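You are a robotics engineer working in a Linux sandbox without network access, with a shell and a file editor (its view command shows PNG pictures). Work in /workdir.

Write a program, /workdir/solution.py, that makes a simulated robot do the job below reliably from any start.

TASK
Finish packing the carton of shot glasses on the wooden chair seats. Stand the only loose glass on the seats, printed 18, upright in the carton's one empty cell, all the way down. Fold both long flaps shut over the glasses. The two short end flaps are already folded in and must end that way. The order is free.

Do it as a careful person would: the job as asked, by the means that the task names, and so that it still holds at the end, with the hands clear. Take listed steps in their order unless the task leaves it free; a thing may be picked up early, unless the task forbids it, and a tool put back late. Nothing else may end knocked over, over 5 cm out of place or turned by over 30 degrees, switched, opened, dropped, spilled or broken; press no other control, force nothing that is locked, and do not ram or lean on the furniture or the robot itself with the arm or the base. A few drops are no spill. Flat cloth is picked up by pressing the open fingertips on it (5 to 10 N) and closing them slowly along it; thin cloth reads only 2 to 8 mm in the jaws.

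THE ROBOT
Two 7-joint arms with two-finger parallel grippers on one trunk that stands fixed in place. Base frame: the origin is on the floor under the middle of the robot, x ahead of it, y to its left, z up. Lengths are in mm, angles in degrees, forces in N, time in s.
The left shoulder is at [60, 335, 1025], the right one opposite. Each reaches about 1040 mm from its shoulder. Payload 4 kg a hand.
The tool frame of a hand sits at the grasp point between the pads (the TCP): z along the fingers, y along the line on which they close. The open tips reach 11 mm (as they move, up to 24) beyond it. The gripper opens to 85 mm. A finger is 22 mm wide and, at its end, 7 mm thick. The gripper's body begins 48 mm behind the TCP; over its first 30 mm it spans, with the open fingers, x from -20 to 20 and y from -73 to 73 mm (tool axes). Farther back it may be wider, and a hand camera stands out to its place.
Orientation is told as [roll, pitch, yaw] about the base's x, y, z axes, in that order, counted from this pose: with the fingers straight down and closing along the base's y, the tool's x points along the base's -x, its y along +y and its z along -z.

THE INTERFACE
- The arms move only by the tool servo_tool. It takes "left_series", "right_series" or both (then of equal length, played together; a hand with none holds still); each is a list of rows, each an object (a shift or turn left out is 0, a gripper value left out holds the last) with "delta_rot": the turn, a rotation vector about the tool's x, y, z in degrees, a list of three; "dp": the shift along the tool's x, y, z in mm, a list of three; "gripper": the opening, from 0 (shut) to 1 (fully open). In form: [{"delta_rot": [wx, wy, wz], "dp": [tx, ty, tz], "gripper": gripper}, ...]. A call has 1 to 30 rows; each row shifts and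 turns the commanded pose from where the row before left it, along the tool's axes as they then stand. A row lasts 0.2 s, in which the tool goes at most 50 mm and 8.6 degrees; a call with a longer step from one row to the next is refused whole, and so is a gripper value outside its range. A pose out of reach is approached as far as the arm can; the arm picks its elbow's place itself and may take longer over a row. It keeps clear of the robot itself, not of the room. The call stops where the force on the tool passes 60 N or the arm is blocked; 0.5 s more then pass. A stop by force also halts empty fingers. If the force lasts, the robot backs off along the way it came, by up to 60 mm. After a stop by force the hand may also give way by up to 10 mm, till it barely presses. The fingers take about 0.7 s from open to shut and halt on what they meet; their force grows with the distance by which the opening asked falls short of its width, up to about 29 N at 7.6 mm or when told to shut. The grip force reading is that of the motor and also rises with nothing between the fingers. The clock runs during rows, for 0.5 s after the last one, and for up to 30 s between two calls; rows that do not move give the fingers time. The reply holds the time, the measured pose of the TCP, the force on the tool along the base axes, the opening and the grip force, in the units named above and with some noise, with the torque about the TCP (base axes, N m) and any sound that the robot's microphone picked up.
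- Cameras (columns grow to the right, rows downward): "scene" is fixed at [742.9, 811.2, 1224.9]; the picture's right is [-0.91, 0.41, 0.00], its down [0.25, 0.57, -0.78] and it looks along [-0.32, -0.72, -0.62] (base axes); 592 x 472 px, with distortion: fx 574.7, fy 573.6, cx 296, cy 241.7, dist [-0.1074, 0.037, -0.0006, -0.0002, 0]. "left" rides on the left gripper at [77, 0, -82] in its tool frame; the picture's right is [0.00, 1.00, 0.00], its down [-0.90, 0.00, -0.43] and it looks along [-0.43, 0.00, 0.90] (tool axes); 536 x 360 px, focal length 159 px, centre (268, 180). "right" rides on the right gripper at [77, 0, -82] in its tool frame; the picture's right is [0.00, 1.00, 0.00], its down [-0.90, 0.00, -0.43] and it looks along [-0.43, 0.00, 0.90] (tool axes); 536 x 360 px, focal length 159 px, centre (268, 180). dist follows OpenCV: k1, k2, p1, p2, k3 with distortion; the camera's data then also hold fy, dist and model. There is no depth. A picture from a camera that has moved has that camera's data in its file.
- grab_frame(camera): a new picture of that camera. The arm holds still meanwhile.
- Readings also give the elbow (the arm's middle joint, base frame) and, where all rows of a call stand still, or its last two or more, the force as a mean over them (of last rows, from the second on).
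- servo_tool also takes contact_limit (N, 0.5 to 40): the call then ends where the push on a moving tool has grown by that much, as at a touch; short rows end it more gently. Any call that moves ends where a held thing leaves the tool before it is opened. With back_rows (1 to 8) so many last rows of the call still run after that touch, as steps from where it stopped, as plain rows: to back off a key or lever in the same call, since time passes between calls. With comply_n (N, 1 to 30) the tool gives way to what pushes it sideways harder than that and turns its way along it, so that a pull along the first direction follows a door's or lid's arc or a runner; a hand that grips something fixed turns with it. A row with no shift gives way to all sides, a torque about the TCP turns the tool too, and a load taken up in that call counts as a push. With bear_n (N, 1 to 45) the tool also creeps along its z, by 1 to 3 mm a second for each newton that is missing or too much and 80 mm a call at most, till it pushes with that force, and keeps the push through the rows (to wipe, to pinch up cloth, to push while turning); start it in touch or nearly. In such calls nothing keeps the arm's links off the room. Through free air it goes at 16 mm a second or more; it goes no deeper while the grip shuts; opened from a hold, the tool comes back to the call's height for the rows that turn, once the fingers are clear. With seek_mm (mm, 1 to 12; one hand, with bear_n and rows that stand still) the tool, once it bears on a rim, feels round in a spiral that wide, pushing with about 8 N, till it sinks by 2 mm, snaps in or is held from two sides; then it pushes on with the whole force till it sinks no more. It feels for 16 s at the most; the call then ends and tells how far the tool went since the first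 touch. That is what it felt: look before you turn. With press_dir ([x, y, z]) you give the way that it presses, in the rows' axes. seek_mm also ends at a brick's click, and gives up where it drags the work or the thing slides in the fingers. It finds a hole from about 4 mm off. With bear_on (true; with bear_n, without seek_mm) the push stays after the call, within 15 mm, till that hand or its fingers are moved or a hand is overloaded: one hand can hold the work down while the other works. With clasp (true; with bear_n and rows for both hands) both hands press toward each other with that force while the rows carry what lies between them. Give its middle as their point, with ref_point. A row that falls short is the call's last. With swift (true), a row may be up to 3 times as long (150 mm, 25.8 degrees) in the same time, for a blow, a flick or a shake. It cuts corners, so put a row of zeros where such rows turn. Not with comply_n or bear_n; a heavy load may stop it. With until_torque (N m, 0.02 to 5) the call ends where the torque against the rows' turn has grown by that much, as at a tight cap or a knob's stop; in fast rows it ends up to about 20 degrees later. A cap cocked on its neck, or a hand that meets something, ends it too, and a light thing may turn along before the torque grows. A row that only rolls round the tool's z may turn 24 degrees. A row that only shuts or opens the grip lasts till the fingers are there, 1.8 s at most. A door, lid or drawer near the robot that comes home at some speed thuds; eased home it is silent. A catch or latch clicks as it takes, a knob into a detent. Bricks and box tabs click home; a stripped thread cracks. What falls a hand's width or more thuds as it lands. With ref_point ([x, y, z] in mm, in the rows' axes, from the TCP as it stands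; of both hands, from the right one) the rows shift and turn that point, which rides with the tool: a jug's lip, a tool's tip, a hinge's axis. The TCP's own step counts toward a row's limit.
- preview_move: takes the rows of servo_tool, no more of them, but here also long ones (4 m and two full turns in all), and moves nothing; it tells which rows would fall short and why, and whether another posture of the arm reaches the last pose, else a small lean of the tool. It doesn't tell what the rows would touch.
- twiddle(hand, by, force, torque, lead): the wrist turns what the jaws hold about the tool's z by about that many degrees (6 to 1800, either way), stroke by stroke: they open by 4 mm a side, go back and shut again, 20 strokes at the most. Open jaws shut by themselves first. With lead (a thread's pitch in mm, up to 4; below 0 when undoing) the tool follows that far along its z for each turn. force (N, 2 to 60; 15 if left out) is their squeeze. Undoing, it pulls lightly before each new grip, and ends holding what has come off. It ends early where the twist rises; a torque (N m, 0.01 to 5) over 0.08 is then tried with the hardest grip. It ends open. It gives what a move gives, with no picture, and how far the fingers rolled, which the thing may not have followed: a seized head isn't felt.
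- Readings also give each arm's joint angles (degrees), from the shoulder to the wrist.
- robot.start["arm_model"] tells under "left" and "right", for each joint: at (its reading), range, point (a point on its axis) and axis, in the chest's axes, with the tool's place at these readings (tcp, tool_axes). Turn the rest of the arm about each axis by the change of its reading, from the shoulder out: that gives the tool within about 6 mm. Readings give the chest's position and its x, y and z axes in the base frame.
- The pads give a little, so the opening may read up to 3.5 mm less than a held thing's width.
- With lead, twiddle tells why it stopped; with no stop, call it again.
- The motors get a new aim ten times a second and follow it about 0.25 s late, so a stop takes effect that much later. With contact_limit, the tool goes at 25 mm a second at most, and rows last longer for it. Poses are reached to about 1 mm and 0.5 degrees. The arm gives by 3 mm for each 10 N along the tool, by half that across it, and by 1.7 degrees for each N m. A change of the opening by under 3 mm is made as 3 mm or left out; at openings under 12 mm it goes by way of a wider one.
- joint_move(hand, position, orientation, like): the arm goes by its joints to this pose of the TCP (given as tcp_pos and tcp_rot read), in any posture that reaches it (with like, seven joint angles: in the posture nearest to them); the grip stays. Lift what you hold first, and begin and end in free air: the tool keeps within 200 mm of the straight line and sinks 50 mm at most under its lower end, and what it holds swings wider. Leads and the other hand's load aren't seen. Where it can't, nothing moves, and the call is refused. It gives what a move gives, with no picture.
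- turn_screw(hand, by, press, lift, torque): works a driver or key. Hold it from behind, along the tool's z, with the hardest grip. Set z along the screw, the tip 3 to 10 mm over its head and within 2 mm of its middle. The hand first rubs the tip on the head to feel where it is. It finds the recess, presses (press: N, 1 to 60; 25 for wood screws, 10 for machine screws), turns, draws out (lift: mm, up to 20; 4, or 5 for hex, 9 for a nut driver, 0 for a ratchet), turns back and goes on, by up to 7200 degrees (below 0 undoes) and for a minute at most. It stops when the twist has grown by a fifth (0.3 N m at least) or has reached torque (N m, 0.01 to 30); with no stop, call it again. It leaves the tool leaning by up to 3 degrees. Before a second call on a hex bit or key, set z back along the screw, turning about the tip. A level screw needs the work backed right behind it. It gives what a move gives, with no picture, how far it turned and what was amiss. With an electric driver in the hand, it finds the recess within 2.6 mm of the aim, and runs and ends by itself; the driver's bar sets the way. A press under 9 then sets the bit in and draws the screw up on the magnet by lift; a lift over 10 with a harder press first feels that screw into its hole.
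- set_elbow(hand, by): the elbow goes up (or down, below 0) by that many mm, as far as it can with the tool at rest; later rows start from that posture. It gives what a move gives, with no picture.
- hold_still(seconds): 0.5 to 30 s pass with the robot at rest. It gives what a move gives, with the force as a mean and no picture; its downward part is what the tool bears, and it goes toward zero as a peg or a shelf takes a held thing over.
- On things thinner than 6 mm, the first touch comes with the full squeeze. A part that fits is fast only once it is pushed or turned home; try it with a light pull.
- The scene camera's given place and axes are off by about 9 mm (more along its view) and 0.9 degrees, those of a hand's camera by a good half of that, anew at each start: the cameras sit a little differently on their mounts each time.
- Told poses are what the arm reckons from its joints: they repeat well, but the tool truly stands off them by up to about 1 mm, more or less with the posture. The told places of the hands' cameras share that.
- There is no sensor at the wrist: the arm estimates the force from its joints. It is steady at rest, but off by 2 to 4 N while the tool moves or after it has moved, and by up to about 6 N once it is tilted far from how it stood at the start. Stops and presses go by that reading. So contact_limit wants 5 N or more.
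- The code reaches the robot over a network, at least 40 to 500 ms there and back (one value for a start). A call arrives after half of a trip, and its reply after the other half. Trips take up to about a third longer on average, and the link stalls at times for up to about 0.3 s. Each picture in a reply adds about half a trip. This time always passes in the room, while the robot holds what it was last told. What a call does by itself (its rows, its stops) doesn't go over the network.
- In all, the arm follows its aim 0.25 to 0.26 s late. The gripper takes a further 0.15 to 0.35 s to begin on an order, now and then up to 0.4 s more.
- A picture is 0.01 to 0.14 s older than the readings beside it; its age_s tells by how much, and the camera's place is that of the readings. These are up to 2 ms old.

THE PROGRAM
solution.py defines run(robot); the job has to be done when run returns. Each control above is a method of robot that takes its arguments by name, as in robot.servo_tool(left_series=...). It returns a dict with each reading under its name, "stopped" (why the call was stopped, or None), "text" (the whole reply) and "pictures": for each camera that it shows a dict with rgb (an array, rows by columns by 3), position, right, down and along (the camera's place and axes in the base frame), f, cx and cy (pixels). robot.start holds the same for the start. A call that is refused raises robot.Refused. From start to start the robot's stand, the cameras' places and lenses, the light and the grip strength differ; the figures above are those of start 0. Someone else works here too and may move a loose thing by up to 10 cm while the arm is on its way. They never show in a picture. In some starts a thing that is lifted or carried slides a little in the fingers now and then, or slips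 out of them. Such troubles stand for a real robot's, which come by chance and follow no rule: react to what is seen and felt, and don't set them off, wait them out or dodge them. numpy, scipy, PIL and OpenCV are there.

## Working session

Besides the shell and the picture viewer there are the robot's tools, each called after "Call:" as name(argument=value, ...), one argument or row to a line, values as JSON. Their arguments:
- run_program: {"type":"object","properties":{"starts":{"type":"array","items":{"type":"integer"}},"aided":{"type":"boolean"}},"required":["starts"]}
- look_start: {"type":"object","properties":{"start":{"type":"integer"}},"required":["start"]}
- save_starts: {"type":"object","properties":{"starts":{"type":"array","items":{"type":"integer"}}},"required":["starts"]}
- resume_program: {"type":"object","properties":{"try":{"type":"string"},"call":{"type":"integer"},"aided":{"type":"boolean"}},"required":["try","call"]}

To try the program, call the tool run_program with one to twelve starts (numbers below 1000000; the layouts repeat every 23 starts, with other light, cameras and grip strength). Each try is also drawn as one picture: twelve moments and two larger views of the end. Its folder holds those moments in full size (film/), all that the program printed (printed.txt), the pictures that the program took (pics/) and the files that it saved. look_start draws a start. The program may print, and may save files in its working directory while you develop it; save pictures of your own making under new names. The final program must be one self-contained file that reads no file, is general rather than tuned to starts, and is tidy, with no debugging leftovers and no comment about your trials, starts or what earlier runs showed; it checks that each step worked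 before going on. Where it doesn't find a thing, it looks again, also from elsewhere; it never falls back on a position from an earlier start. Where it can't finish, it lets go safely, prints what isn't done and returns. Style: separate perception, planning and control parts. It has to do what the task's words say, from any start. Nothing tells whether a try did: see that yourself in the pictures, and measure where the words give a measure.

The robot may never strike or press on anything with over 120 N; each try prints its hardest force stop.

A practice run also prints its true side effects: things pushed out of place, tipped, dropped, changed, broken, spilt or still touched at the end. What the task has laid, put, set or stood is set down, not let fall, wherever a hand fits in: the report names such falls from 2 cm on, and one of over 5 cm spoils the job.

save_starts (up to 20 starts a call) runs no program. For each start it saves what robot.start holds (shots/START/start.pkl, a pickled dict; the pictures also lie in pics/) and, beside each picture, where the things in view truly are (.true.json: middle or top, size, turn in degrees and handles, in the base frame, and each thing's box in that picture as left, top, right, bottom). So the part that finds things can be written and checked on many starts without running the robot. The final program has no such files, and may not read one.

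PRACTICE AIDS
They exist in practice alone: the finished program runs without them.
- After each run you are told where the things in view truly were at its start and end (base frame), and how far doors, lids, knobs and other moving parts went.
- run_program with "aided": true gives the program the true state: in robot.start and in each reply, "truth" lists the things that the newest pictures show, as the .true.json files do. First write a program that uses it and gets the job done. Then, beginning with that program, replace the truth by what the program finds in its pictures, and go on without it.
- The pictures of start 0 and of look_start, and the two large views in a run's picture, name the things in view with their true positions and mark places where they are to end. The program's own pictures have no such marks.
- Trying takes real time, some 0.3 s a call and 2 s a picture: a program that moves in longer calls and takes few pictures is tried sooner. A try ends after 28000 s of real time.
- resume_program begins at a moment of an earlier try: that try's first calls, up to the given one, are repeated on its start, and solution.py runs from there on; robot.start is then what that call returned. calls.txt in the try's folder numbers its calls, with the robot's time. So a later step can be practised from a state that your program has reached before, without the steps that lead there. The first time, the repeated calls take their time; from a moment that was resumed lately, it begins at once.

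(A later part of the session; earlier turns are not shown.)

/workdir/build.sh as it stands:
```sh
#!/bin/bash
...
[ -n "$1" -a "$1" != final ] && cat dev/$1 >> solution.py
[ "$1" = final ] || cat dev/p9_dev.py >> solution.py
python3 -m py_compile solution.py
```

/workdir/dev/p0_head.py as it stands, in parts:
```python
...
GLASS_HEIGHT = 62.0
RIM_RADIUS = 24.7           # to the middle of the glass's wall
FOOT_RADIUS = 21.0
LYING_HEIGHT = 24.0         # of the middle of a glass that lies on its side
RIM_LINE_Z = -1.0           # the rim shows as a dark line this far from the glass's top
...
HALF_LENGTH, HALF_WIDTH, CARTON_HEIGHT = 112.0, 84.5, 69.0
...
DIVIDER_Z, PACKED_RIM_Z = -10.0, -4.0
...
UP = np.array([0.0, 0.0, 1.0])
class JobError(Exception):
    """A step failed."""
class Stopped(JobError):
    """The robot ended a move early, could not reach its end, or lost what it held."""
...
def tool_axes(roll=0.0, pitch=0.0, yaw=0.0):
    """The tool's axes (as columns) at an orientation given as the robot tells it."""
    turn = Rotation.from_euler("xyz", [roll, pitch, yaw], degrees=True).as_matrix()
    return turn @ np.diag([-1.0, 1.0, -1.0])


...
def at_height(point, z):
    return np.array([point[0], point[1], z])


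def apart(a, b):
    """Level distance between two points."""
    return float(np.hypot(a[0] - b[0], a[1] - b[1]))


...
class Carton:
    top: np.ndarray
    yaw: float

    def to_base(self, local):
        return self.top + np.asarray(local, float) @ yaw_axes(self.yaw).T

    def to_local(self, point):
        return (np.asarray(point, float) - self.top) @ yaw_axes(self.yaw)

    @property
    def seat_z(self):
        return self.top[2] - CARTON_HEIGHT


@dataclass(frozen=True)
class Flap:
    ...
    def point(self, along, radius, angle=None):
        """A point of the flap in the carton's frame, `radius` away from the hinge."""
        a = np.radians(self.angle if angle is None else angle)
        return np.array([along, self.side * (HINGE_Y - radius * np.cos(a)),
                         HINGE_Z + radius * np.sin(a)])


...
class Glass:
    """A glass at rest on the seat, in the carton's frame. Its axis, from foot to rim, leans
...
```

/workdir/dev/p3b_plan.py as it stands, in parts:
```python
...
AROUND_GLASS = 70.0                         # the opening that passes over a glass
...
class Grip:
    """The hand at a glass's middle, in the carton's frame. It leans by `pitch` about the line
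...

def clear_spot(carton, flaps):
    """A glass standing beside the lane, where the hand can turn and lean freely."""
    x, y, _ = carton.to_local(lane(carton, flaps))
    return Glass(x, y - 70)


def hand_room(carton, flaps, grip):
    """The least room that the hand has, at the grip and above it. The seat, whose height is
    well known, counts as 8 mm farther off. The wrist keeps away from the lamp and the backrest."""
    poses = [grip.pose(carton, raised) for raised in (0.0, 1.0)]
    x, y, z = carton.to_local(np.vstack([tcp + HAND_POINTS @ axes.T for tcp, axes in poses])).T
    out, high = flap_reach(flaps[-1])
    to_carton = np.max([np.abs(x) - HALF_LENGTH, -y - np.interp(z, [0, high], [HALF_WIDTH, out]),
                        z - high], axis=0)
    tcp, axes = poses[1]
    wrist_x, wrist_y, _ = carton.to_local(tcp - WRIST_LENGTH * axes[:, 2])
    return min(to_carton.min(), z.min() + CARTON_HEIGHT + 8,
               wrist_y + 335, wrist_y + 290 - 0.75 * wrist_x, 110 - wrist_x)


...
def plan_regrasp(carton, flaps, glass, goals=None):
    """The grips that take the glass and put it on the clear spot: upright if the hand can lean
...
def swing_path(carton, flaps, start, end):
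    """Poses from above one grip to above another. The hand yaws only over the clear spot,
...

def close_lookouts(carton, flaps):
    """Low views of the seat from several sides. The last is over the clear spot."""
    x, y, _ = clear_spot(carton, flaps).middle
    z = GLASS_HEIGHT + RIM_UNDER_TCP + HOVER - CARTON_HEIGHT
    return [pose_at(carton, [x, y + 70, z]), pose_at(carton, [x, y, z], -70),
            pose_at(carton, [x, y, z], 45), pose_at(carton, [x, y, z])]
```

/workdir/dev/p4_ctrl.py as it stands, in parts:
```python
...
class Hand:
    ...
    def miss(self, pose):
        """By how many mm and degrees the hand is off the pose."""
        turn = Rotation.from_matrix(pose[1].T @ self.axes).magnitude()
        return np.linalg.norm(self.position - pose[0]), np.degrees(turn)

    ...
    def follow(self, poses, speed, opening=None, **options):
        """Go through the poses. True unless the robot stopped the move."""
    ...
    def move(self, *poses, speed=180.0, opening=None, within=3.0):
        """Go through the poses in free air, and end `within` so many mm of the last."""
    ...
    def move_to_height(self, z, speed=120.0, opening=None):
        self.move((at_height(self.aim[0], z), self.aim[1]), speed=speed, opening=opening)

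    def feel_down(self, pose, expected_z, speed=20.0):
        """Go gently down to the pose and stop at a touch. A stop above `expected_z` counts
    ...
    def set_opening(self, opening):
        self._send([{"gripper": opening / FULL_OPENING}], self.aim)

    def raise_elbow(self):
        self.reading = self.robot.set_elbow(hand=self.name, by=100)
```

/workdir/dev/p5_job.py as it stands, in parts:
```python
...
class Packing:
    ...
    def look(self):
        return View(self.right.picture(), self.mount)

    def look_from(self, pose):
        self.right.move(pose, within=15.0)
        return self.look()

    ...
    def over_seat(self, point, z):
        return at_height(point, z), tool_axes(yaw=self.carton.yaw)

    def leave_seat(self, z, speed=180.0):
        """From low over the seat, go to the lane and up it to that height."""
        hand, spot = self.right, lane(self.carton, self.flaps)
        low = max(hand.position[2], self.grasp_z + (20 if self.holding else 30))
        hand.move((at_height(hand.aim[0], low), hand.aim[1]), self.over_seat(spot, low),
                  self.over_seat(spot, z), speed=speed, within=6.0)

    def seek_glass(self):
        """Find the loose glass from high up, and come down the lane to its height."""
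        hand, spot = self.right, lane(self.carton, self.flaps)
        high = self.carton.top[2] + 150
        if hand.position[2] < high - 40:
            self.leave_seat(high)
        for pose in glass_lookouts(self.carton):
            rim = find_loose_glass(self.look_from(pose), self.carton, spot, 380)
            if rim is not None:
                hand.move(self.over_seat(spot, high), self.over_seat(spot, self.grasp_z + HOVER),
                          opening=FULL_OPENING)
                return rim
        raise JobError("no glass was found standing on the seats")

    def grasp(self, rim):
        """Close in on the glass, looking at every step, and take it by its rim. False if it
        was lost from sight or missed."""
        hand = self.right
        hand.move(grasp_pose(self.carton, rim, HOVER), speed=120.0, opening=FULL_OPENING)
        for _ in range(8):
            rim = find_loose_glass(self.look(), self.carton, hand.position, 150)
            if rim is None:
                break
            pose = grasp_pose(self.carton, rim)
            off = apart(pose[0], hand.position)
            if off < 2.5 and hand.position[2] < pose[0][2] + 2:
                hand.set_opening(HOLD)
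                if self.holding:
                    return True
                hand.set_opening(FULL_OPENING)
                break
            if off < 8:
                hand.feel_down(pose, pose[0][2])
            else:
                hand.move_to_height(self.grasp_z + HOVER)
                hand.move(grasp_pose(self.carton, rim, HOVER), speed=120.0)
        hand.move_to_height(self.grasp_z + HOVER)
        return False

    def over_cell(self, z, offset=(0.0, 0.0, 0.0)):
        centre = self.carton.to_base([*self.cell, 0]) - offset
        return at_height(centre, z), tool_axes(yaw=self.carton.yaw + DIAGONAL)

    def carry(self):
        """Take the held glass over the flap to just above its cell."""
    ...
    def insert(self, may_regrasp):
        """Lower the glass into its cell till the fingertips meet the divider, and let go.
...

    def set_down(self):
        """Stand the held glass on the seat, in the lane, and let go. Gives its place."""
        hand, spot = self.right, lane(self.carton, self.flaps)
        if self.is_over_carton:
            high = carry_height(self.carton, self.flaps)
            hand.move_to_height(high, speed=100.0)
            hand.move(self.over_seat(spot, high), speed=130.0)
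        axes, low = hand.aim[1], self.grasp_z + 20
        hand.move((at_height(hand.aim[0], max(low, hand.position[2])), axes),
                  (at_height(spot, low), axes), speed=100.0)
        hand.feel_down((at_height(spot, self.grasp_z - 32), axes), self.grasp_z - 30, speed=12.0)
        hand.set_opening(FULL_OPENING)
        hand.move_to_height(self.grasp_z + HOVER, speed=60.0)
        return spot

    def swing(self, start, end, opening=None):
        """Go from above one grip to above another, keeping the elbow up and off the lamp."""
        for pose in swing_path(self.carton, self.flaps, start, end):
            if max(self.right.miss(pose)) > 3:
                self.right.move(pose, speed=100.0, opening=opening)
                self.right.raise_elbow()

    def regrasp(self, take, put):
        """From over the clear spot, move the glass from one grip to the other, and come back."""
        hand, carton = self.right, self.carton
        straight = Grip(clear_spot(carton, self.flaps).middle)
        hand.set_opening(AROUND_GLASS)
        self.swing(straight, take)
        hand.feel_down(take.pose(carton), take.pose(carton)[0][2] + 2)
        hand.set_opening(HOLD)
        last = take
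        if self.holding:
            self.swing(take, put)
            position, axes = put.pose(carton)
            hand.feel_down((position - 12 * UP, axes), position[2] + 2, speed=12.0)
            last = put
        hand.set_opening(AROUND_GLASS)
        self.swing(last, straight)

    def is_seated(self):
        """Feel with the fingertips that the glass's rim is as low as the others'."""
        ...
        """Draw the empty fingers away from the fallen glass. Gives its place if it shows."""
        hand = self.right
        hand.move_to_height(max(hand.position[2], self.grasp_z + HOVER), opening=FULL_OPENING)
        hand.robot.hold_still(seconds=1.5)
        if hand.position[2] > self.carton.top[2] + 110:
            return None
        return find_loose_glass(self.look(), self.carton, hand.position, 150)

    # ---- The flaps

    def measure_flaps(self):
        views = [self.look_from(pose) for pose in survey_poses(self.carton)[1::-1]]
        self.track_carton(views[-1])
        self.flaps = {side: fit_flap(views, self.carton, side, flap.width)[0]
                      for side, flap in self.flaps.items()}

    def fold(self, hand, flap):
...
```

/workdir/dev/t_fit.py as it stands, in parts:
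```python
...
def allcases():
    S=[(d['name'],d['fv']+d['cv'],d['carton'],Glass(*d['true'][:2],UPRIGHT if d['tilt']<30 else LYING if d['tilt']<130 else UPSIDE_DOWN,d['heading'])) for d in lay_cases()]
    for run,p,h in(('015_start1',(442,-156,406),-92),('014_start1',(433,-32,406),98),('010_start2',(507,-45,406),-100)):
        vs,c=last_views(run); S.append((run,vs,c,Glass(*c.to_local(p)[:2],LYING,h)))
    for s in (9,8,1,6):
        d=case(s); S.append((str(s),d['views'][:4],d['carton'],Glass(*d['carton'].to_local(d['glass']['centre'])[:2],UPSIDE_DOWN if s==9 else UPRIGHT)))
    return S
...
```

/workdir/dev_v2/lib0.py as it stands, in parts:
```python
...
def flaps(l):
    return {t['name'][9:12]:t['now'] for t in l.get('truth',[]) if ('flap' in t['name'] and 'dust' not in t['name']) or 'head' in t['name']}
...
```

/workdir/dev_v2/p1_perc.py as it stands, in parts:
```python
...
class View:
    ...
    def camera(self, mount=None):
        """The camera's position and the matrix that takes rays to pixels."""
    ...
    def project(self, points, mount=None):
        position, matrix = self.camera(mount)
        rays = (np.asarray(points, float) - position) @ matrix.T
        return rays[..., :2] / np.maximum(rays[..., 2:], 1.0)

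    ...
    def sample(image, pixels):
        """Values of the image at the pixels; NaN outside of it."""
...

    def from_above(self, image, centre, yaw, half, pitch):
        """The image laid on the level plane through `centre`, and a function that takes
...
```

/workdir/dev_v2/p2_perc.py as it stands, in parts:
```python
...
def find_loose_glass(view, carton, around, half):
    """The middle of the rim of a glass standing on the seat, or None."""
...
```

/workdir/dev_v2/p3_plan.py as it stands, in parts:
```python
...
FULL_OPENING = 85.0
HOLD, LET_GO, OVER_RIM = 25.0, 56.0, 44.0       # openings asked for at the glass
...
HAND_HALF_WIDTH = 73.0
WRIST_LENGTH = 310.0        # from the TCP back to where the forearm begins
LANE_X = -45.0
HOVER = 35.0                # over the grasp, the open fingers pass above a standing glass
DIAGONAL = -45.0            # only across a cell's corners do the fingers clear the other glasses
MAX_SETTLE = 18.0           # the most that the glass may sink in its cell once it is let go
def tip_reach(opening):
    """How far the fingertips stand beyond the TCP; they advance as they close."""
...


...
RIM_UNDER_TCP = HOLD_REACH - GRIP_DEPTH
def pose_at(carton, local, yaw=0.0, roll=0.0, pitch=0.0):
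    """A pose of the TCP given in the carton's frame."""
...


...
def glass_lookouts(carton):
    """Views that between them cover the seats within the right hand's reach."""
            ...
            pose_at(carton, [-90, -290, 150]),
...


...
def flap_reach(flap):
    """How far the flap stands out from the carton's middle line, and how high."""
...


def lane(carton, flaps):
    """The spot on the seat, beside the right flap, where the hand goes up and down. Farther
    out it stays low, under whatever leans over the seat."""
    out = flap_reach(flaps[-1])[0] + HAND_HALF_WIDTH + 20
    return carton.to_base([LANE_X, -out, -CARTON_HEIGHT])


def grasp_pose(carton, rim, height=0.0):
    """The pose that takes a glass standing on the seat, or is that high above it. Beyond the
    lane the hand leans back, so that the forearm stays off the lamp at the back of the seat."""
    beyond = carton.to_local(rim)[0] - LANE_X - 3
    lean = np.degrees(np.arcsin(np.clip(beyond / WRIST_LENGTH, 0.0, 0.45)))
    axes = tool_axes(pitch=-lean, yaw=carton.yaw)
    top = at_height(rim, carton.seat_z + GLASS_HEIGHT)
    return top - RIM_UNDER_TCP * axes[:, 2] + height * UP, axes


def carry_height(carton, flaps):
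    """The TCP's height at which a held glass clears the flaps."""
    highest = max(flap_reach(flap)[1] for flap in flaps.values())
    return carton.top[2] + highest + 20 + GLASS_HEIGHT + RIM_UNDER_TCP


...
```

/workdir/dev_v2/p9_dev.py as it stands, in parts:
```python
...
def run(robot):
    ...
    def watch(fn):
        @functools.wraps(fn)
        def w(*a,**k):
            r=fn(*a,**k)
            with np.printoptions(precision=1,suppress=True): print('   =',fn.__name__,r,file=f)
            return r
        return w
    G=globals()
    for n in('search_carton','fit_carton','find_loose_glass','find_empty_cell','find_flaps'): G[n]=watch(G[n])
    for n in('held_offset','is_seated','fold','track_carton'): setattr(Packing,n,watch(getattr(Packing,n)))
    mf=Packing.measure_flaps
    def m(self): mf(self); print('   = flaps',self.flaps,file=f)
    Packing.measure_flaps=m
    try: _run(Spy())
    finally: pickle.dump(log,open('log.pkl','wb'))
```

```bash
cd /workdir && cat > dev/p2b_perc.py <<'E'
# ---- A fallen glass ------------------------------------------------------------------

def paleness(view):
    """Low on the varnished seat, and higher where that shows through glass."""
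    return np.log((view.rgb[..., 2] + 15) / (view.rgb[..., 0] + 15))


def pale_spots(views, carton, count=4):
    """Glass-sized spots on the seat right of the carton that are pale in all views but one,
    as no gleam is. They are given in the carton's frame."""
    centre = carton.to_base([10, -260, LYING_HEIGHT - CARTON_HEIGHT])
    plans, to_bases = zip(*(view.from_above(paleness(view), centre, carton.yaw, 200, 2.0) for view in views))
    pale = cv2.GaussianBlur(np.sort(np.nan_to_num(plans), axis=0)[1], (0, 0), 5.0)
    around = [np.roll(pale, (round(22 * np.cos(a)), round(22 * np.sin(a))), axis=(0, 1))
              for a in np.linspace(0, 2 * np.pi, 12, endpoint=False)]
    score = np.where(pale < -0.25, pale - np.percentile(around, 80, axis=0), -1.0)
    score, spots = score[22:-22, 22:-22].copy(), []
    for _ in range(count):
        row, col = np.unravel_index(np.argmax(score), score.shape)
        spots.append(carton.to_local(to_bases[0](row + 22, col + 22))[:2])
        cv2.circle(score, (int(col), int(row)), 15, -1.0, -1)
    return spots


def glass_outline(glass, camera):
    """Curves of the glass as a camera sees them, in the carton's frame: its silhouette (two
    sides, half of the foot's edge, half of the rim), then the other half of the rim."""
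    axis, sight = glass.axis, glass.middle - camera
    side = np.cross(axis, sight)
    side /= np.linalg.norm(side)
    turn = np.linspace(0.15, np.pi - 0.15, 8)[:, None]
    arc = np.cos(turn) * side - np.sin(turn) * np.sign(axis @ sight) * np.cross(side, axis)
    foot, rim = (2 - GLASS_HEIGHT / 2) * axis, (GLASS_HEIGHT / 2 + RIM_LINE_Z) * axis
    sides = [np.linspace(foot + FOOT_RADIUS * way, rim + RIM_RADIUS * way, 8) for way in (side, -side)]
    return glass.middle + [*sides, foot - FOOT_RADIUS * arc, rim + RIM_RADIUS * arc, rim - RIM_RADIUS * arc]


def glass_scores(view, carton, glasses, shifts, blur):
    """For each glass at each shift, how well the view bears it out (to 1): it is paler within
    its silhouette, its rim is a dark line, and its thick foot is darker than its open end."""
    pale, shade = (cv2.GaussianBlur(image, (0, 0), blur / 2) for image in (paleness(view), view.shade))
    scores = []
    for glass in glasses:
        curves = glass_outline(glass, carton.to_local(view.camera()[0]))
        pixels = view.project(carton.to_base(curves))
        out = np.gradient(pixels, axis=1)[..., ::-1] * [1, -1]
        out *= np.sign(((pixels - pixels.mean(axis=(0, 1))) * out).sum(axis=-1, keepdims=True))
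        out *= 2 * blur / np.maximum(np.linalg.norm(out, axis=-1, keepdims=True), 1e-6)
        on = view.project(carton.to_base(curves + shifts[:, None, None]))
        paler = (view.sample(pale, on - out) - view.sample(pale, on + out))[:, :4]
        beside = np.minimum(view.sample(shade, on - out), view.sample(shade, on + out))
        line = (beside - view.sample(shade, on))[:, 3:]
        foot_to_rim = view.sample(shade, np.linspace(on[:, 2, 2:6], on[:, 3, 2:6], 20))
        darker = foot_to_rim[-9:].min(axis=0) - foot_to_rim[:9].min(axis=0)
        scores.append(0.45 * np.clip(np.nan_to_num(paler) / 0.12, -0.5, 1).mean(axis=(1, 2))
                      + 0.4 * np.clip(np.nan_to_num(line) * blur / 0.04, 0, 1).mean(axis=(1, 2))
                      + 0.15 * np.clip(np.nan_to_num(darker) / 0.4, -1, 1).mean(axis=1))
    return np.array(scores)


def fit_glass(views, carton, glass):
    """Shift the glass, and turn it by up to 90 degrees, till it fits. Gives it and its score."""
    for reach, turn, count, blur in ((18.0, 90, 13, 2.0), (5.0, 10, 5, 1.3), (1.6, 4, 5, 1.0)):
        turns = np.linspace(-turn, turn, count) if glass.tilt == LYING else [0.0]
        glasses = [replace(glass, heading=glass.heading + by) for by in turns]
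        shifts = np.array([(x, y, 0) for x, y in product(np.linspace(-reach, reach, 11), repeat=2)])
        scores = np.mean([glass_scores(view, carton, glasses, shifts, blur) for view in views], axis=0)
        which, where = np.unravel_index(np.argmax(scores), scores.shape)
        glass = replace(glasses[which], x=glass.x + shifts[where, 0], y=glass.y + shifts[where, 1])
    return glass, scores[which, where]


def find_fallen_glass(views, carton):
    """The glass that lies on the seat or stands on its rim, or None."""
    fits = [fit_glass(views, carton, Glass(x, y, tilt, heading)) for x, y in pale_spots(views, carton)
            for tilt, heading in ((LYING, 0.0), (LYING, 180.0), (UPSIDE_DOWN, 0.0))]
    glass, score = max(fits, key=lambda fit: fit[1])
    return glass if score > 0.38 else None


E
python3 - <<'E'
h=open('dev/p0_head.py').read()
a=h.index('    @property\n    def axes(self):\n        return Rotation.from_euler("ZY"')
h=h[:a]+'''    @property
    def axis(self):
        return Rotation.from_euler("ZY", [self.heading, self.tilt], degrees=True).apply(UP)


'''
open('dev/p0_head.py','w').write(h)

p=open('dev/p3b_plan.py').read()
a=p.index('def close_lookouts')
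p=p[:a]+'''def close_lookouts(carton, flaps):
    """Low views of the seat from all sides: one from the lane, the rest from the clear spot."""
    x, y, _ = clear_spot(carton, flaps).middle
    z = GLASS_HEIGHT + RIM_UNDER_TCP + HOVER - CARTON_HEIGHT
    return [pose_at(carton, [x, y + 70, z]),
            *(pose_at(carton, [x, y, z], yaw) for yaw in (45, -110, -200, -50))]


'''
open('dev/p3b_plan.py','w').write(p)

p=open('dev/p3_plan.py').read()
a=p.index('def grasp_pose');b=p.index('def carry_height')
p=p[:a]+'''def is_handy(carton, flaps, point):
    """Whether a glass standing there can be taken from straight above, clear of the flap."""
    return carton.to_local(point)[1] < carton.to_local(lane(carton, flaps))[1] + 12


def grasp_pose(carton, point, height=0.0):
    """The pose that takes a glass standing there on the seat, or is that high above it. Near
    the lamp the hand leans away, so that the forearm stays off it."""
    x, y, _ = carton.to_local(point)
    back, left = max(0.0, x - LANE_X), max(0.0, WRIST_END_Y - y)
    axes = tool_axes(yaw=carton.yaw)
    if np.hypot(back, left) > 10:
        lean = np.degrees(np.arcsin(min(np.hypot(back, left) / WRIST_LENGTH, 0.45)))
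        axes = tool_axes(pitch=-lean, yaw=carton.yaw - np.degrees(np.arctan2(left, back)))
    top = at_height(point, carton.seat_z + GLASS_HEIGHT)
    return top - RIM_UNDER_TCP * axes[:, 2] + height * UP, axes


'''+p[b:]
p=p.replace("LANE_X = -45.0\n","LANE_X = -45.0\nWRIST_END_Y = -335.0        # with the wrist farther right than this, the forearm nears the lamp\n")
open('dev/p3_plan.py','w').write(p)
p=open('dev/p3b_plan.py').read().replace("wrist_y + 335,","wrist_y - WRIST_END_Y,"); open('dev/p3b_plan.py','w').write(p)

j=open('dev/p5_job.py').read()
a=j.index('    def seek_glass');b=j.index('    def grasp(self')
j=j[:a]+'''    def glass_in(self, view, around, half):
        """The glass, if the view shows it standing within `half` of that point."""
        rim = find_loose_glass(view, self.carton, around, half)
        return None if rim is None else Glass(*self.carton.to_local(rim)[:2])

    def glass_nearby(self):
        return self.glass_in(self.look(), self.right.position, 150)

    def seek_glass(self):
        """Look for the loose glass from high up and come down the lane. If it wasn't seen
        standing, look closely from all sides."""
        hand, spot = self.right, lane(self.carton, self.flaps)
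        high = self.carton.top[2] + 150
        if hand.position[2] < high - 40:
            self.leave_seat(high)
        views, glass = [], None
        for pose in glass_lookouts(self.carton):
            views.append(self.look_from(pose))
            if glass := self.glass_in(views[-1], spot, 380):
                break
        hand.move(self.over_seat(spot, high), self.over_seat(spot, self.grasp_z + HOVER),
                  opening=FULL_OPENING)
        if glass:
            return glass
        for pose in close_lookouts(self.carton, self.flaps):
            views.append(self.look_from(pose))
            glass = glass or self.glass_in(views[-1], spot, 200)
        return glass or find_fallen_glass(views, self.carton)

'''+j[b:]
j=j.replace('''    def grasp(self, rim):
        """Close in on the glass, looking at every step, and take it by its rim. False if it
        was lost from sight or missed."""
        hand = self.right
        hand.move(grasp_pose(self.carton, rim, HOVER), speed=120.0, opening=FULL_OPENING)
        for _ in range(8):
            rim = find_loose_glass(self.look(), self.carton, hand.position, 150)
            if rim is None:
                break
            pose = grasp_pose(self.carton, rim)
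''','''    def grasp(self, glass):
        """Close in on the glass, looking at every step, and take it by its rim. False if it
        was lost from sight or missed."""
        hand = self.right
        hand.move(grasp_pose(self.carton, glass, HOVER), speed=120.0, opening=FULL_OPENING)
        for _ in range(8):
            glass = self.glass_nearby()
            if glass is None or not is_handy(self.flaps, glass):
                break
            pose = grasp_pose(self.carton, glass)
''').replace("hand.move(grasp_pose(self.carton, rim, HOVER), speed=120.0)","hand.move(grasp_pose(self.carton, glass, HOVER), speed=120.0)")
a=j.index('    def set_down');b=j.index('    # ---- The flaps')
j=j[:a]+'''    def set_down(self):
        """Stand the held glass on the clear spot of the seat, and let go."""
        hand, spot = self.right, self.carton.to_base(clear_spot(self.flaps).middle)
        if self.is_over_carton:
            high = carry_height(self.carton, self.flaps)
            hand.move_to_height(high, speed=100.0)
            hand.move(self.over_seat(lane(self.carton, self.flaps), high), speed=130.0)
        axes, low = hand.aim[1], self.grasp_z + 20
        hand.move((at_height(hand.aim[0], max(low, hand.position[2])), axes),
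                  (at_height(spot, low), axes), speed=100.0)
        hand.feel_down((at_height(spot, self.grasp_z - 40), axes), self.grasp_z - 38, speed=12.0)
        hand.set_opening(FULL_OPENING)
        hand.move_to_height(self.grasp_z + HOVER, speed=60.0)

    def is_seated(self):
        """Feel with the fingertips that a rim is in the cell, as low as the others."""
        hand = self.right
        rim_z = self.carton.top[2] + PACKED_RIM_Z
        touch_z = rim_z + tip_reach(OVER_RIM)
        above = max(hand.position[2], touch_z + 25)
        hand.move_to_height(above, speed=40.0)
        hand.move(self.over_cell(above), opening=OVER_RIM)
        hand.set_opening(OVER_RIM)
        hand.feel_down(self.over_cell(touch_z - 5), touch_z + 3, speed=12.0)
        felt = hand.tip_z - rim_z
        hand.move_to_height(max(above, self.entry_z + 40))
        return abs(felt) < 3.0

    def bring_to_cell(self, may_regrasp):
        """Put the held glass into its cell. False if it had to be set down, or slipped out."""
        hand = self.right
        try:
            if hand.lean < 1.5:
                self.carry()
                if self.insert(may_regrasp):
                    return True
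            self.set_down()
            return False
        except Stopped as stop:
            if self.holding:
                raise
            print(f"The glass slipped out ({stop}).")
        hand.move_to_height(max(hand.position[2], self.grasp_z + HOVER))
        self.robot.hold_still(seconds=1.5)
        return apart(hand.position, self.over_cell(0)[0]) < 30 and self.is_seated()

    def pack_glass(self):
        glass, grasps = None, 0
        for _ in range(16):
            glass = glass or self.seek_glass() or self.seek_glass()
            if glass is None:
                raise JobError("the glass was not found on the seats")
            if not is_handy(self.flaps, glass):
                self.regrasp(*plan_regrasp(self.carton, self.flaps, glass))
            elif self.grasp(glass):
                grasps += 1
                if self.bring_to_cell(may_regrasp=grasps < 4):
                    break
            glass = self.glass_nearby() if self.right.position[2] < self.carton.top[2] + 110 else None
        else:
            raise JobError("the glass could not be brought to its cell")
        if not self.is_seated():
            raise JobError("the glass does not stand at the bottom of its cell")

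    # ---- A glass that has fallen, or stands by the flap

    def swing(self, start, end):
        """Go from above one grip to above another, keeping the elbow up and off the lamp.
        The hand goes on if the glass slips out."""
        hand = self.right
        for pose in swing_path(self.carton, self.flaps, start, end):
            held = self.holding
            if max(hand.miss(pose)) < 3:
                continue
            if not hand.follow([pose], speed=100.0) and self.holding == held:
                raise Stopped(hand.reading["stopped"])
            hand.raise_elbow()

    def regrasp(self, take, put):
        """Move the glass from one grip to the other, and end over the clear spot."""
        hand, carton = self.right, self.carton
        straight = Grip(clear_spot(self.flaps).middle)
        hand.move(straight.pose(carton, raised=1.0), opening=AROUND_GLASS)
        self.swing(straight, take)
        position, axes = take.pose(carton)
        hand.feel_down((position, axes), position[2] + 2)
        hand.set_opening(HOLD)
        last = put if self.holding else take
        if self.holding:
            self.swing(take, put)
        if self.holding:
            position, axes = put.pose(carton)
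            hand.feel_down((position - 12 * UP, axes), position[2] + 2, speed=12.0)
        hand.set_opening(AROUND_GLASS)
        self.swing(last, straight)

'''+j[b:]
open('dev/p5_job.py','w').write(j)

p=open('dev/p3_plan.py').read()
a=p.index('def lane(');b=p.index('def carry_height')
p=p[:a]+'''def lane_y(flaps):
    return -(flap_reach(flaps[-1])[0] + HAND_HALF_WIDTH + 20)


def lane(carton, flaps):
    """The spot on the seat, beside the right flap, where the hand goes up and down. Farther
    out it stays low, under whatever leans over the seat."""
    return carton.to_base([LANE_X, lane_y(flaps), -CARTON_HEIGHT])


def clear_spot(flaps):
    """A glass standing beside the lane, where the hand can turn and lean freely."""
    return Glass(LANE_X, lane_y(flaps) - 70)


def is_handy(flaps, glass):
    """Whether the glass can be taken by its rim from above, clear of the flap."""
    return glass.tilt == UPRIGHT and glass.y < lane_y(flaps) + 12


def grasp_pose(carton, glass, height=0.0):
    """The pose that takes a standing glass by its rim, or is that high above it. Near the
    lamp the hand leans away, so that the forearm stays off it."""
    back, left = max(0.0, glass.x - LANE_X), max(0.0, WRIST_END_Y - glass.y)
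    axes = tool_axes(yaw=carton.yaw)
    if np.hypot(back, left) > 10:
        lean = np.degrees(np.arcsin(min(np.hypot(back, left) / WRIST_LENGTH, 0.45)))
        axes = tool_axes(pitch=-lean, yaw=carton.yaw - np.degrees(np.arctan2(left, back)))
    top = carton.to_base(glass.middle + GLASS_HEIGHT / 2 * UP)
    return top - RIM_UNDER_TCP * axes[:, 2] + height * UP, axes


'''+p[b:]
open('dev/p3_plan.py','w').write(p)
p=open('dev/p3b_plan.py').read()
a=p.index('def clear_spot');b=p.index('def hand_room'); p=p[:a]+p[b:]
p=p.replace('clear_spot(carton, flaps)','clear_spot(flaps)').replace('''    x, y, _ = clear_spot(flaps).middle
    z = GLASS_HEIGHT + RIM_UNDER_TCP + HOVER - CARTON_HEIGHT
    return [pose_at(carton, [x, y + 70, z]),
            *(pose_at(carton, [x, y, z], yaw) for yaw in (45, -110, -200, -50))]''','''    spot, z = clear_spot(flaps), GLASS_HEIGHT + RIM_UNDER_TCP + HOVER - CARTON_HEIGHT
    return [pose_at(carton, [LANE_X, lane_y(flaps), z]),
            *(pose_at(carton, [spot.x, spot.y, z], yaw) for yaw in (45, -110, -200, -50))]''')
open('dev/p3b_plan.py','w').write(p)
d=open('dev/p9_dev.py').read().replace("'find_empty_cell',","'find_empty_cell','find_fallen_glass','fit_glass','plan_regrasp',"); open('dev/p9_dev.py','w').write(d)
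E
cat > dev/t_fit2.py <<'E'
exec(open('/workdir/dev/t_fit.py').read().split("def refine")[0])
for n,vs,c,t in allcases():
    t0=time.time()
    fits=[fit_glass(vs,c,Glass(x,y,tl,h)) for x,y in pale_spots(vs,c) for tl,h in ((LYING,0.),(LYING,180.),(UPSIDE_DOWN,0.))]
    def ok(g): return np.hypot(g.x-t.x,g.y-t.y)<7 and g.tilt==t.tilt and (g.tilt!=LYING or abs((g.heading-t.heading+180)%360-180)<15)
    g,s=max(fits,key=lambda f:f[1])
    print(n,len(vs),t.tilt,'OK ' if ok(g) else 'BAD',f'{s:.2f} d {np.hypot(g.x-t.x,g.y-t.y):.1f} tilt {g.tilt} h {(g.heading-t.heading+180)%360-180:.0f}  rival {max(s for g,s in fits if not ok(g)):.2f} elsewhere {max([0]+[s for g,s in fits if np.hypot(g.x-t.x,g.y-t.y)>50]):.2f}',round(time.time()-t0,1))
E
python3 dev/t_fit2.py
```

```text
016_start0_0 8 88.0 OK  0.58 d 2.1 tilt 88.0 h 0  rival 0.37 elsewhere 0.27 3.4
016_start0_1 8 88.0 OK  0.44 d 2.0 tilt 88.0 h 1  rival 0.42 elsewhere 0.26 3.4
016_start0_2 8 88.0 OK  0.66 d 2.1 tilt 88.0 h 1  rival 0.42 elsewhere 0.29 2.8
017_start1_0 8 88.0 OK  0.52 d 2.3 tilt 88.0 h 0  rival 0.41 elsewhere 0.33 3.2
017_start1_1 8 88.0 OK  0.56 d 1.0 tilt 88.0 h 3  rival 0.43 elsewhere 0.27 3.2
017_start4_0 8 88.0 OK  0.56 d 1.7 tilt 88.0 h -2  rival 0.43 elsewhere 0.30 2.4
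017_start4_1 8 88.0 OK  0.63 d 1.1 tilt 88.0 h -1  rival 0.42 elsewhere 0.28 2.3
017_start4_2 8 88.0 OK  0.60 d 1.3 tilt 88.0 h -4  rival 0.42 elsewhere 0.30 2.4
017_start4_3 8 88.0 OK  0.63 d 1.5 tilt 88.0 h -2  rival 0.44 elsewhere 0.29 2.2
017_start5_0 8 88.0 OK  0.58 d 1.6 tilt 88.0 h -0  rival 0.38 elsewhere 0.29 2.2
017_start7_0 8 88.0 OK  0.64 d 1.4 tilt 88.0 h 1  rival 0.42 elsewhere 0.30 2.2
017_start7_1 8 88.0 OK  0.57 d 2.9 tilt 88.0 h -0  rival 0.42 elsewhere 0.27 2.2
017_start7_2 8 88.0 OK  0.67 d 2.6 tilt 88.0 h 0  rival 0.47 elsewhere 0.36 2.2
017_start7_3 8 88.0 OK  0.65 d 2.3 tilt 88.0 h 0  rival 0.44 elsewhere 0.28 2.1
015_start1 4 88.0 OK  0.56 d 0.3 tilt 88.0 h 4  rival 0.39 elsewhere 0.39 1.1
014_start1 4 88.0 BAD 0.44 d 11.6 tilt 180.0 h -98  rival 0.44 elsewhere 0.43 1.0
010_start2 4 88.0 OK  0.60 d 2.0 tilt 88.0 h 3  rival 0.43 elsewhere 0.42 1.0
9 4 180.0 BAD 0.42 d 9.6 tilt 88.0 h -152  rival 0.42 elsewhere 0.39 1.0
8 4 0.0 BAD 0.43 d 5.4 tilt 180.0 h 0  rival 0.43 elsewhere 0.41 1.1
1 4 0.0 BAD 0.38 d 72.4 tilt 88.0 h -155  rival 0.38 elsewhere 0.38 1.1
6 4 0.0 BAD 0.44 d 90.6 tilt 88.0 h 102  rival 0.44 elsewhere 0.44 1.4
```

```bash
cd /workdir && cat build.sh && wc -l dev/*.py && cat dev/p0_head.py dev/p1_perc.py
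```

```text
#!/bin/bash
cd /workdir; cat dev/p0_head.py dev/p1_perc.py dev/p2_perc.py dev/p2b_perc.py dev/p3_plan.py dev/p3b_plan.py dev/p4_ctrl.py dev/p5_job.py > solution.py
[ -n "$1" -a "$1" != final ] && cat dev/$1 >> solution.py
[ "$1" = final ] || cat dev/p9_dev.py >> solution.py
python3 -m py_compile solution.py
    8 dev/cache.py
   17 dev/e1.py
   32 dev/e2.py
   31 dev/e3.py
   51 dev/e4.py
   18 dev/lampgap.py
   46 dev/lib0.py
   11 dev/load.py
   20 dev/lying.py
  111 dev/p0_head.py
  220 dev/p1_perc.py
  113 dev/p2_perc.py
   80 dev/p2b_perc.py
  123 dev/p3_plan.py
   98 dev/p3b_plan.py
  116 dev/p4_ctrl.py
  353 dev/p5_job.py
   31 dev/p8_drop.py
   34 dev/p8_lay.py
   11 dev/p8_resume.py
   23 dev/p8_scen.py
   35 dev/p9_dev.py
   15 dev/t1.py
   19 dev/t2.py
   25 dev/t3.py
   11 dev/t4.py
   36 dev/t5.py
   23 dev/t_fit.py
    7 dev/t_fit2.py
   13 dev/t_plan.py
   10 dev/t_print.py
 1741 total
"""Stand the loose shot glass in the carton's empty cell, then fold both long flaps shut.

Lengths are in mm and angles in degrees, in the robot's base frame unless said otherwise.
The parts are: geometry, perception, planning, control, and the job that joins them.
"""
from dataclasses import astuple, dataclass, replace
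from itertools import product

import cv2
import numpy as np
from scipy.optimize import least_squares
from scipy.spatial.transform import Rotation

# Sizes of the product. The carton's frame has its origin in the middle of its open top,
# x along the long flaps' hinges and z up.
GLASS_HEIGHT = 62.0
RIM_RADIUS = 24.7           # to the middle of the glass's wall
FOOT_RADIUS = 21.0
LYING_HEIGHT = 24.0         # of the middle of a glass that lies on its side
RIM_LINE_Z = -1.0           # the rim shows as a dark line this far from the glass's top
UPRIGHT, LYING, UPSIDE_DOWN = 0.0, 88.0, 180.0      # the tilts at which a glass rests
HALF_LENGTH, HALF_WIDTH, CARTON_HEIGHT = 112.0, 84.5, 69.0
CELL_PITCH = 55.0
DIVIDER_Z, PACKED_RIM_Z = -10.0, -4.0
END_FLAP_X = 71.0           # free edge of a folded end flap
HINGE_Y, HINGE_Z = 83.5, 1.0
WIDE_FLAP, NARROW_FLAP = 100.0, 66.5
OPEN_CELLS = [(i * CELL_PITCH, j * CELL_PITCH) for i in (-0.5, 0.5) for j in (-1, 0, 1)]

UP = np.array([0.0, 0.0, 1.0])


class JobError(Exception):
    """A step failed."""


class Stopped(JobError):
    """The robot ended a move early, could not reach its end, or lost what it held."""


# ======================================================================================
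# Geometry
# ======================================================================================

def tool_axes(roll=0.0, pitch=0.0, yaw=0.0):
    """The tool's axes (as columns) at an orientation given as the robot tells it."""
    turn = Rotation.from_euler("xyz", [roll, pitch, yaw], degrees=True).as_matrix()
    return turn @ np.diag([-1.0, 1.0, -1.0])


def yaw_axes(yaw):
    return Rotation.from_euler("z", yaw, degrees=True).as_matrix()


def at_height(point, z):
    return np.array([point[0], point[1], z])


def apart(a, b):
    """Level distance between two points."""
    return float(np.hypot(a[0] - b[0], a[1] - b[1]))


@dataclass(frozen=True)
class Carton:
    top: np.ndarray
    yaw: float

    def to_base(self, local):
        return self.top + np.asarray(local, float) @ yaw_axes(self.yaw).T

    def to_local(self, point):
        return (np.asarray(point, float) - self.top) @ yaw_axes(self.yaw)

    @property
    def seat_z(self):
        return self.top[2] - CARTON_HEIGHT


@dataclass(frozen=True)
class Flap:
    side: int               # +1 on the carton's left, -1 on its right
    width: float
    angle: float            # 0 is shut, 90 upright

    def point(self, along, radius, angle=None):
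        """A point of the flap in the carton's frame, `radius` away from the hinge."""
        a = np.radians(self.angle if angle is None else angle)
        return np.array([along, self.side * (HINGE_Y - radius * np.cos(a)),
                         HINGE_Z + radius * np.sin(a)])


@dataclass(frozen=True)
class Glass:
    """A glass at rest on the seat, in the carton's frame. Its axis, from foot to rim, leans
    by `tilt` toward `heading`."""
    x: float
    y: float
    tilt: float = UPRIGHT
    heading: float = 0.0

    @property
    def middle(self):
        height = LYING_HEIGHT if self.tilt == LYING else GLASS_HEIGHT / 2
        return np.array([self.x, self.y, height - CARTON_HEIGHT])

    @property
    def axis(self):
        return Rotation.from_euler("ZY", [self.heading, self.tilt], degrees=True).apply(UP)


# ======================================================================================
# Perception
# ======================================================================================

class View:
    """A picture of a hand camera. `mount` corrects the camera's told place: a shift (mm)
    and a rotation vector (degrees), both along the camera's own axes."""

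    def __init__(self, picture, mount=None):
        self.picture = picture
        self.rgb = picture["rgb"].astype(np.float32)
        self.shade = np.log(self.rgb @ np.float32([0.3, 0.55, 0.15]) + 12.0)
        self.mount = np.zeros(6) if mount is None else mount

    def camera(self, mount=None):
        """The camera's position and the matrix that takes rays to pixels."""
        mount = self.mount if mount is None else mount
        pic = self.picture
        axes = np.column_stack([pic["right"], pic["down"], pic["along"]])
        position = pic["position"] + axes @ mount[:3]
        axes = axes @ Rotation.from_rotvec(mount[3:], degrees=True).as_matrix()
        lens = np.array([[pic["f"], 0, pic["cx"] - 0.5], [0, pic["f"], pic["cy"] - 0.5], [0, 0, 1]])
        return position, lens @ axes.T

    def project(self, points, mount=None):
        position, matrix = self.camera(mount)
        rays = (np.asarray(points, float) - position) @ matrix.T
        return rays[..., :2] / np.maximum(rays[..., 2:], 1.0)

    def mm_per_pixel(self, point):
        position, matrix = self.camera()
        return max(float(matrix[2] @ (point - position)), 1.0) / self.picture["f"]

    @staticmethod
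    def sample(image, pixels):
        """Values of the image at the pixels; NaN outside of it."""
        grid = np.asarray(pixels, np.float32).reshape(-1, pixels.shape[-2], 2)
        values = cv2.remap(image, grid, None, cv2.INTER_CUBIC,
                           borderMode=cv2.BORDER_CONSTANT, borderValue=(np.nan,) * 3)
        return values.reshape(pixels.shape[:-1] + image.shape[2:])

    def from_above(self, image, centre, yaw, half, pitch):
        """The image laid on the level plane through `centre`, and a function that takes
        (row, column) of the result to the base frame. Rows run along the turned x."""
        axes = yaw_axes(yaw) * pitch
        count = int(half / pitch)
        corner = centre - count * (axes[:, 0] + axes[:, 1])
        position, matrix = self.camera()
        warp = matrix @ np.column_stack([axes[:, 1], axes[:, 0], corner - position])
        plan = cv2.warpPerspective(image, warp, (2 * count + 1,) * 2,
                                   flags=cv2.INTER_LINEAR | cv2.WARP_INVERSE_MAP,
                                   borderMode=cv2.BORDER_CONSTANT, borderValue=(np.nan,) * 3)
        return plan, lambda row, col: corner + row * axes[:, 0] + col * axes[:, 1]


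def measure_lines(view, strokes, sign, reach):
    """Seek thin lines, light (sign +1) or dark (-1), up to `reach` pixels beside short
    strokes, each given as a row of points. Gives, for each stroke, the pixel where its
    middle is seen, the normal there and the line's contrast."""
    pixels = view.project(strokes)
    middle = pixels[:, pixels.shape[1] // 2]
    tangent = pixels[:, -1] - pixels[:, 0]
    normal = tangent[:, ::-1] * [1, -1] / np.maximum(np.linalg.norm(tangent, axis=1), 1e-6)[:, None]
    step = 0.2
    side = int(round(max(1.9, 2.2 / view.mm_per_pixel(strokes.mean(axis=(0, 1)))) / step))
    offsets = np.arange(-int(reach / step) - side, int(reach / step) + side + 1) * step
    across = pixels[:, :, None] + offsets[:, None] * normal[:, None, None]
    profile = np.nan_to_num(sign * view.sample(view.shade, across).mean(axis=1), nan=9.0)
    before, on, after = profile[:, :-2 * side], profile[:, side:-side], profile[:, 2 * side:]
    contrast = np.where(on < 9.0, on - np.maximum(before, after), -1.0)
    best = np.argmax(np.where(contrast > 0, 2 * on - before - after, contrast), axis=1)
    seen = middle + offsets[side:-side][best][:, None] * normal
    return seen, normal, contrast[np.arange(len(best)), best]


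# ---- The carton ----------------------------------------------------------------------

def carton_pattern(pitch):
    """The open top as seen from above: light end flaps and divider over a dark inside."""
    x, y = np.meshgrid(np.arange(-int(108 / pitch), int(108 / pitch) + 1) * pitch,
                       np.arange(-int(66 / pitch), int(66 / pitch) + 1) * pitch, indexing="ij")
    to_wall = np.minimum(np.abs((x + CELL_PITCH / 2) % CELL_PITCH - CELL_PITCH / 2),
                         np.abs(np.abs(y) - CELL_PITCH / 2))
    inside = 0.8 * np.exp(-(to_wall / 2.5) ** 2)
    return np.where(np.abs(x) > END_FLAP_X, 1.0, inside).astype(np.float32)


def match_carton(view, centre, half, heights, yaws, pitch=2.5):
    """The best match of the carton's top within `half` of `centre`, and its score (to 1)."""
    def fine(image):
        return cv2.GaussianBlur(image, (0, 0), 0.7) - cv2.GaussianBlur(image, (0, 0), 6.0 / pitch)

    pattern = carton_pattern(pitch)
    fine_pattern = fine(pattern)
    grain = np.random.default_rng(0)
    best, best_score = None, -1.0
    for z in heights:
        for yaw in yaws:
            plan, to_base = view.from_above(view.shade, at_height(centre, z), yaw,
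                                            half + HALF_LENGTH, pitch)
            unseen = np.isnan(plan)
            plan[unseen] = view.shade.mean() + 0.2 * grain.standard_normal(unseen.sum())
            score = (cv2.matchTemplate(plan, pattern, cv2.TM_CCOEFF_NORMED)
                     + cv2.matchTemplate(fine(plan), fine_pattern, cv2.TM_CCOEFF_NORMED)) / 2
            row, col = np.unravel_index(np.argmax(score), score.shape)
            if score[row, col] > best_score:
                best_score = float(score[row, col])
                best = Carton(to_base(row + len(pattern) // 2, col + pattern.shape[1] // 2), yaw)
    return best, best_score


def search_carton(view):
    """Seek the carton all around under the camera."""
    camera = view.camera()[0]
    heights = camera[2] - np.geomspace(170, 520, 20)
    rough, _ = match_carton(view, camera + [60, 0, 0], 400, heights, np.arange(-32, 33, 8), 4.0)
    return match_carton(view, rough.top, 40, rough.top[2] + np.arange(-24, 25, 6),
                        rough.yaw + np.arange(-6, 7, 2))


def divider_strokes():
    """Short pieces of the divider's top edges, in the carton's frame."""
    run = np.linspace(-5.0, 5.0, 7)
    strokes = []
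    for x in (-CELL_PITCH, 0.0, CELL_PITCH):
        for y in (-66, -55, -44, -11, 0, 11, 44, 55, 66):
            strokes.append([(x, y + r, DIVIDER_Z) for r in run])
    for y in (-CELL_PITCH / 2, CELL_PITCH / 2):
        for x in (-44, -33, -22, -11, 11, 22, 33, 44):
            strokes.append([(x + r, y, DIVIDER_Z) for r in run])
    return np.array(strokes)


def fit_carton(views, guess, calibrate=False):
    """Fit the divider to its edges in the views. With `calibrate`, the camera's mount and
    the carton's height are fitted too, which takes views at several turns of the wrist.
    Gives the carton, the mount and the share of the edges that agree."""
    strokes = divider_strokes()
    middles = strokes[:, strokes.shape[1] // 2]
    spread = np.array([50, 50, 50, 10, 5, 5, 5, 0.6, 0.6, 0.6])
    free = np.arange(10) if calibrate else np.array([0, 1, 3])
    first = np.r_[guess.top, guess.yaw, views[0].mount]

    def unpack(values):
        state = first.copy()
        state[free] = values
        return Carton(state[:3], float(state[3])), state[4:]

    def misses(values):
        carton, mount = unpack(values)
        return np.concatenate([
            ((view.project(carton.to_base(middles[good]), mount) - seen[good]) * normal[good]).sum(axis=1)
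            for view, (seen, normal, good) in zip(views, found)])

    values = first[free]
    cartons = [match_carton(v, guess.top, 15, [guess.top[2]], [guess.yaw], 1.5)[0] for v in views]
    mount = views[0].mount
    for reach in (4.0, 2.5, 1.6):
        found = []
        for view, carton in zip(views, cartons):
            seen, normal, contrast = measure_lines(View(view.picture, mount),
                                                   carton.to_base(strokes), +1, reach)
            found.append((seen, normal, contrast > 0.06))
        values = least_squares(lambda v: np.r_[misses(v), (v - first[free]) / spread[free]],
                               values, loss="soft_l1", f_scale=0.5).x
        carton, mount = unpack(values)
        cartons = [carton] * len(views)
    return carton, mount, np.sum(np.abs(misses(values)) < 1.0) / (len(strokes) * len(views))


# ---- Glasses -------------------------------------------------------------------------

def rim_strokes(count=36):
    angle = (np.arange(count)[:, None] + np.linspace(-0.5, 0.5, 5)) * 2 * np.pi / count
    return RIM_RADIUS * np.stack([np.cos(angle), np.sin(angle), 0 * angle], axis=-1)


def rim_map(view, centre, half, pitch):
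    """For each place around `centre`, how fully a thin dark ring of the rim's size shows
    at that height (0 to 1), and the function that takes the map to the base frame."""
    margin = RIM_RADIUS + 8
    plan, to_base = view.from_above(view.shade, centre, 0.0, half + margin, pitch)
    side = max(2.2, 2.0 * view.mm_per_pixel(centre))
    size = plan.shape[::-1]

    def shifted(angle, radius):
        move = np.float32([[1, 0, radius * np.sin(angle) / pitch], [0, 1, radius * np.cos(angle) / pitch]])
        return cv2.warpAffine(plan, move, size, flags=cv2.INTER_LINEAR | cv2.WARP_INVERSE_MAP,
                              borderMode=cv2.BORDER_CONSTANT, borderValue=np.nan)

    angles = np.linspace(0, 2 * np.pi, 36, endpoint=False)
    score = np.zeros_like(plan)
    for angle in angles:
        beside = np.minimum(shifted(angle, RIM_RADIUS - side), shifted(angle, RIM_RADIUS + side))
        score += np.clip(np.nan_to_num(beside - shifted(angle, RIM_RADIUS)) / 0.04, 0, 1)
    return score / len(angles), to_base


def fit_rim(views, guess, spread):
    """Fit the middle of a level rim, `spread` telling how far it may lie from the guess
    along each axis. Gives it and the share of the rim that agrees."""
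    strokes = rim_strokes()
    middles = strokes[:, strokes.shape[1] // 2]

    def misses(centre):
        return np.concatenate([
            ((view.project(centre + middles[good]) - seen[good]) * normal[good]).sum(axis=1)
            for view, (seen, normal, good) in zip(views, found)])

    centre = guess
    for reach in (3.0, 2.0, 1.4):
        found = []
        for view in views:
            seen, normal, contrast = measure_lines(view, centre + strokes, -1, reach)
            found.append((seen, normal, contrast > 0.03))
        centre = least_squares(lambda c: np.r_[misses(c), 0.3 * (c - guess) / spread],
                               centre, loss="cauchy", f_scale=0.5).x
    return centre, np.sum(np.abs(misses(centre)) < 0.7) / (len(strokes) * len(views))
```

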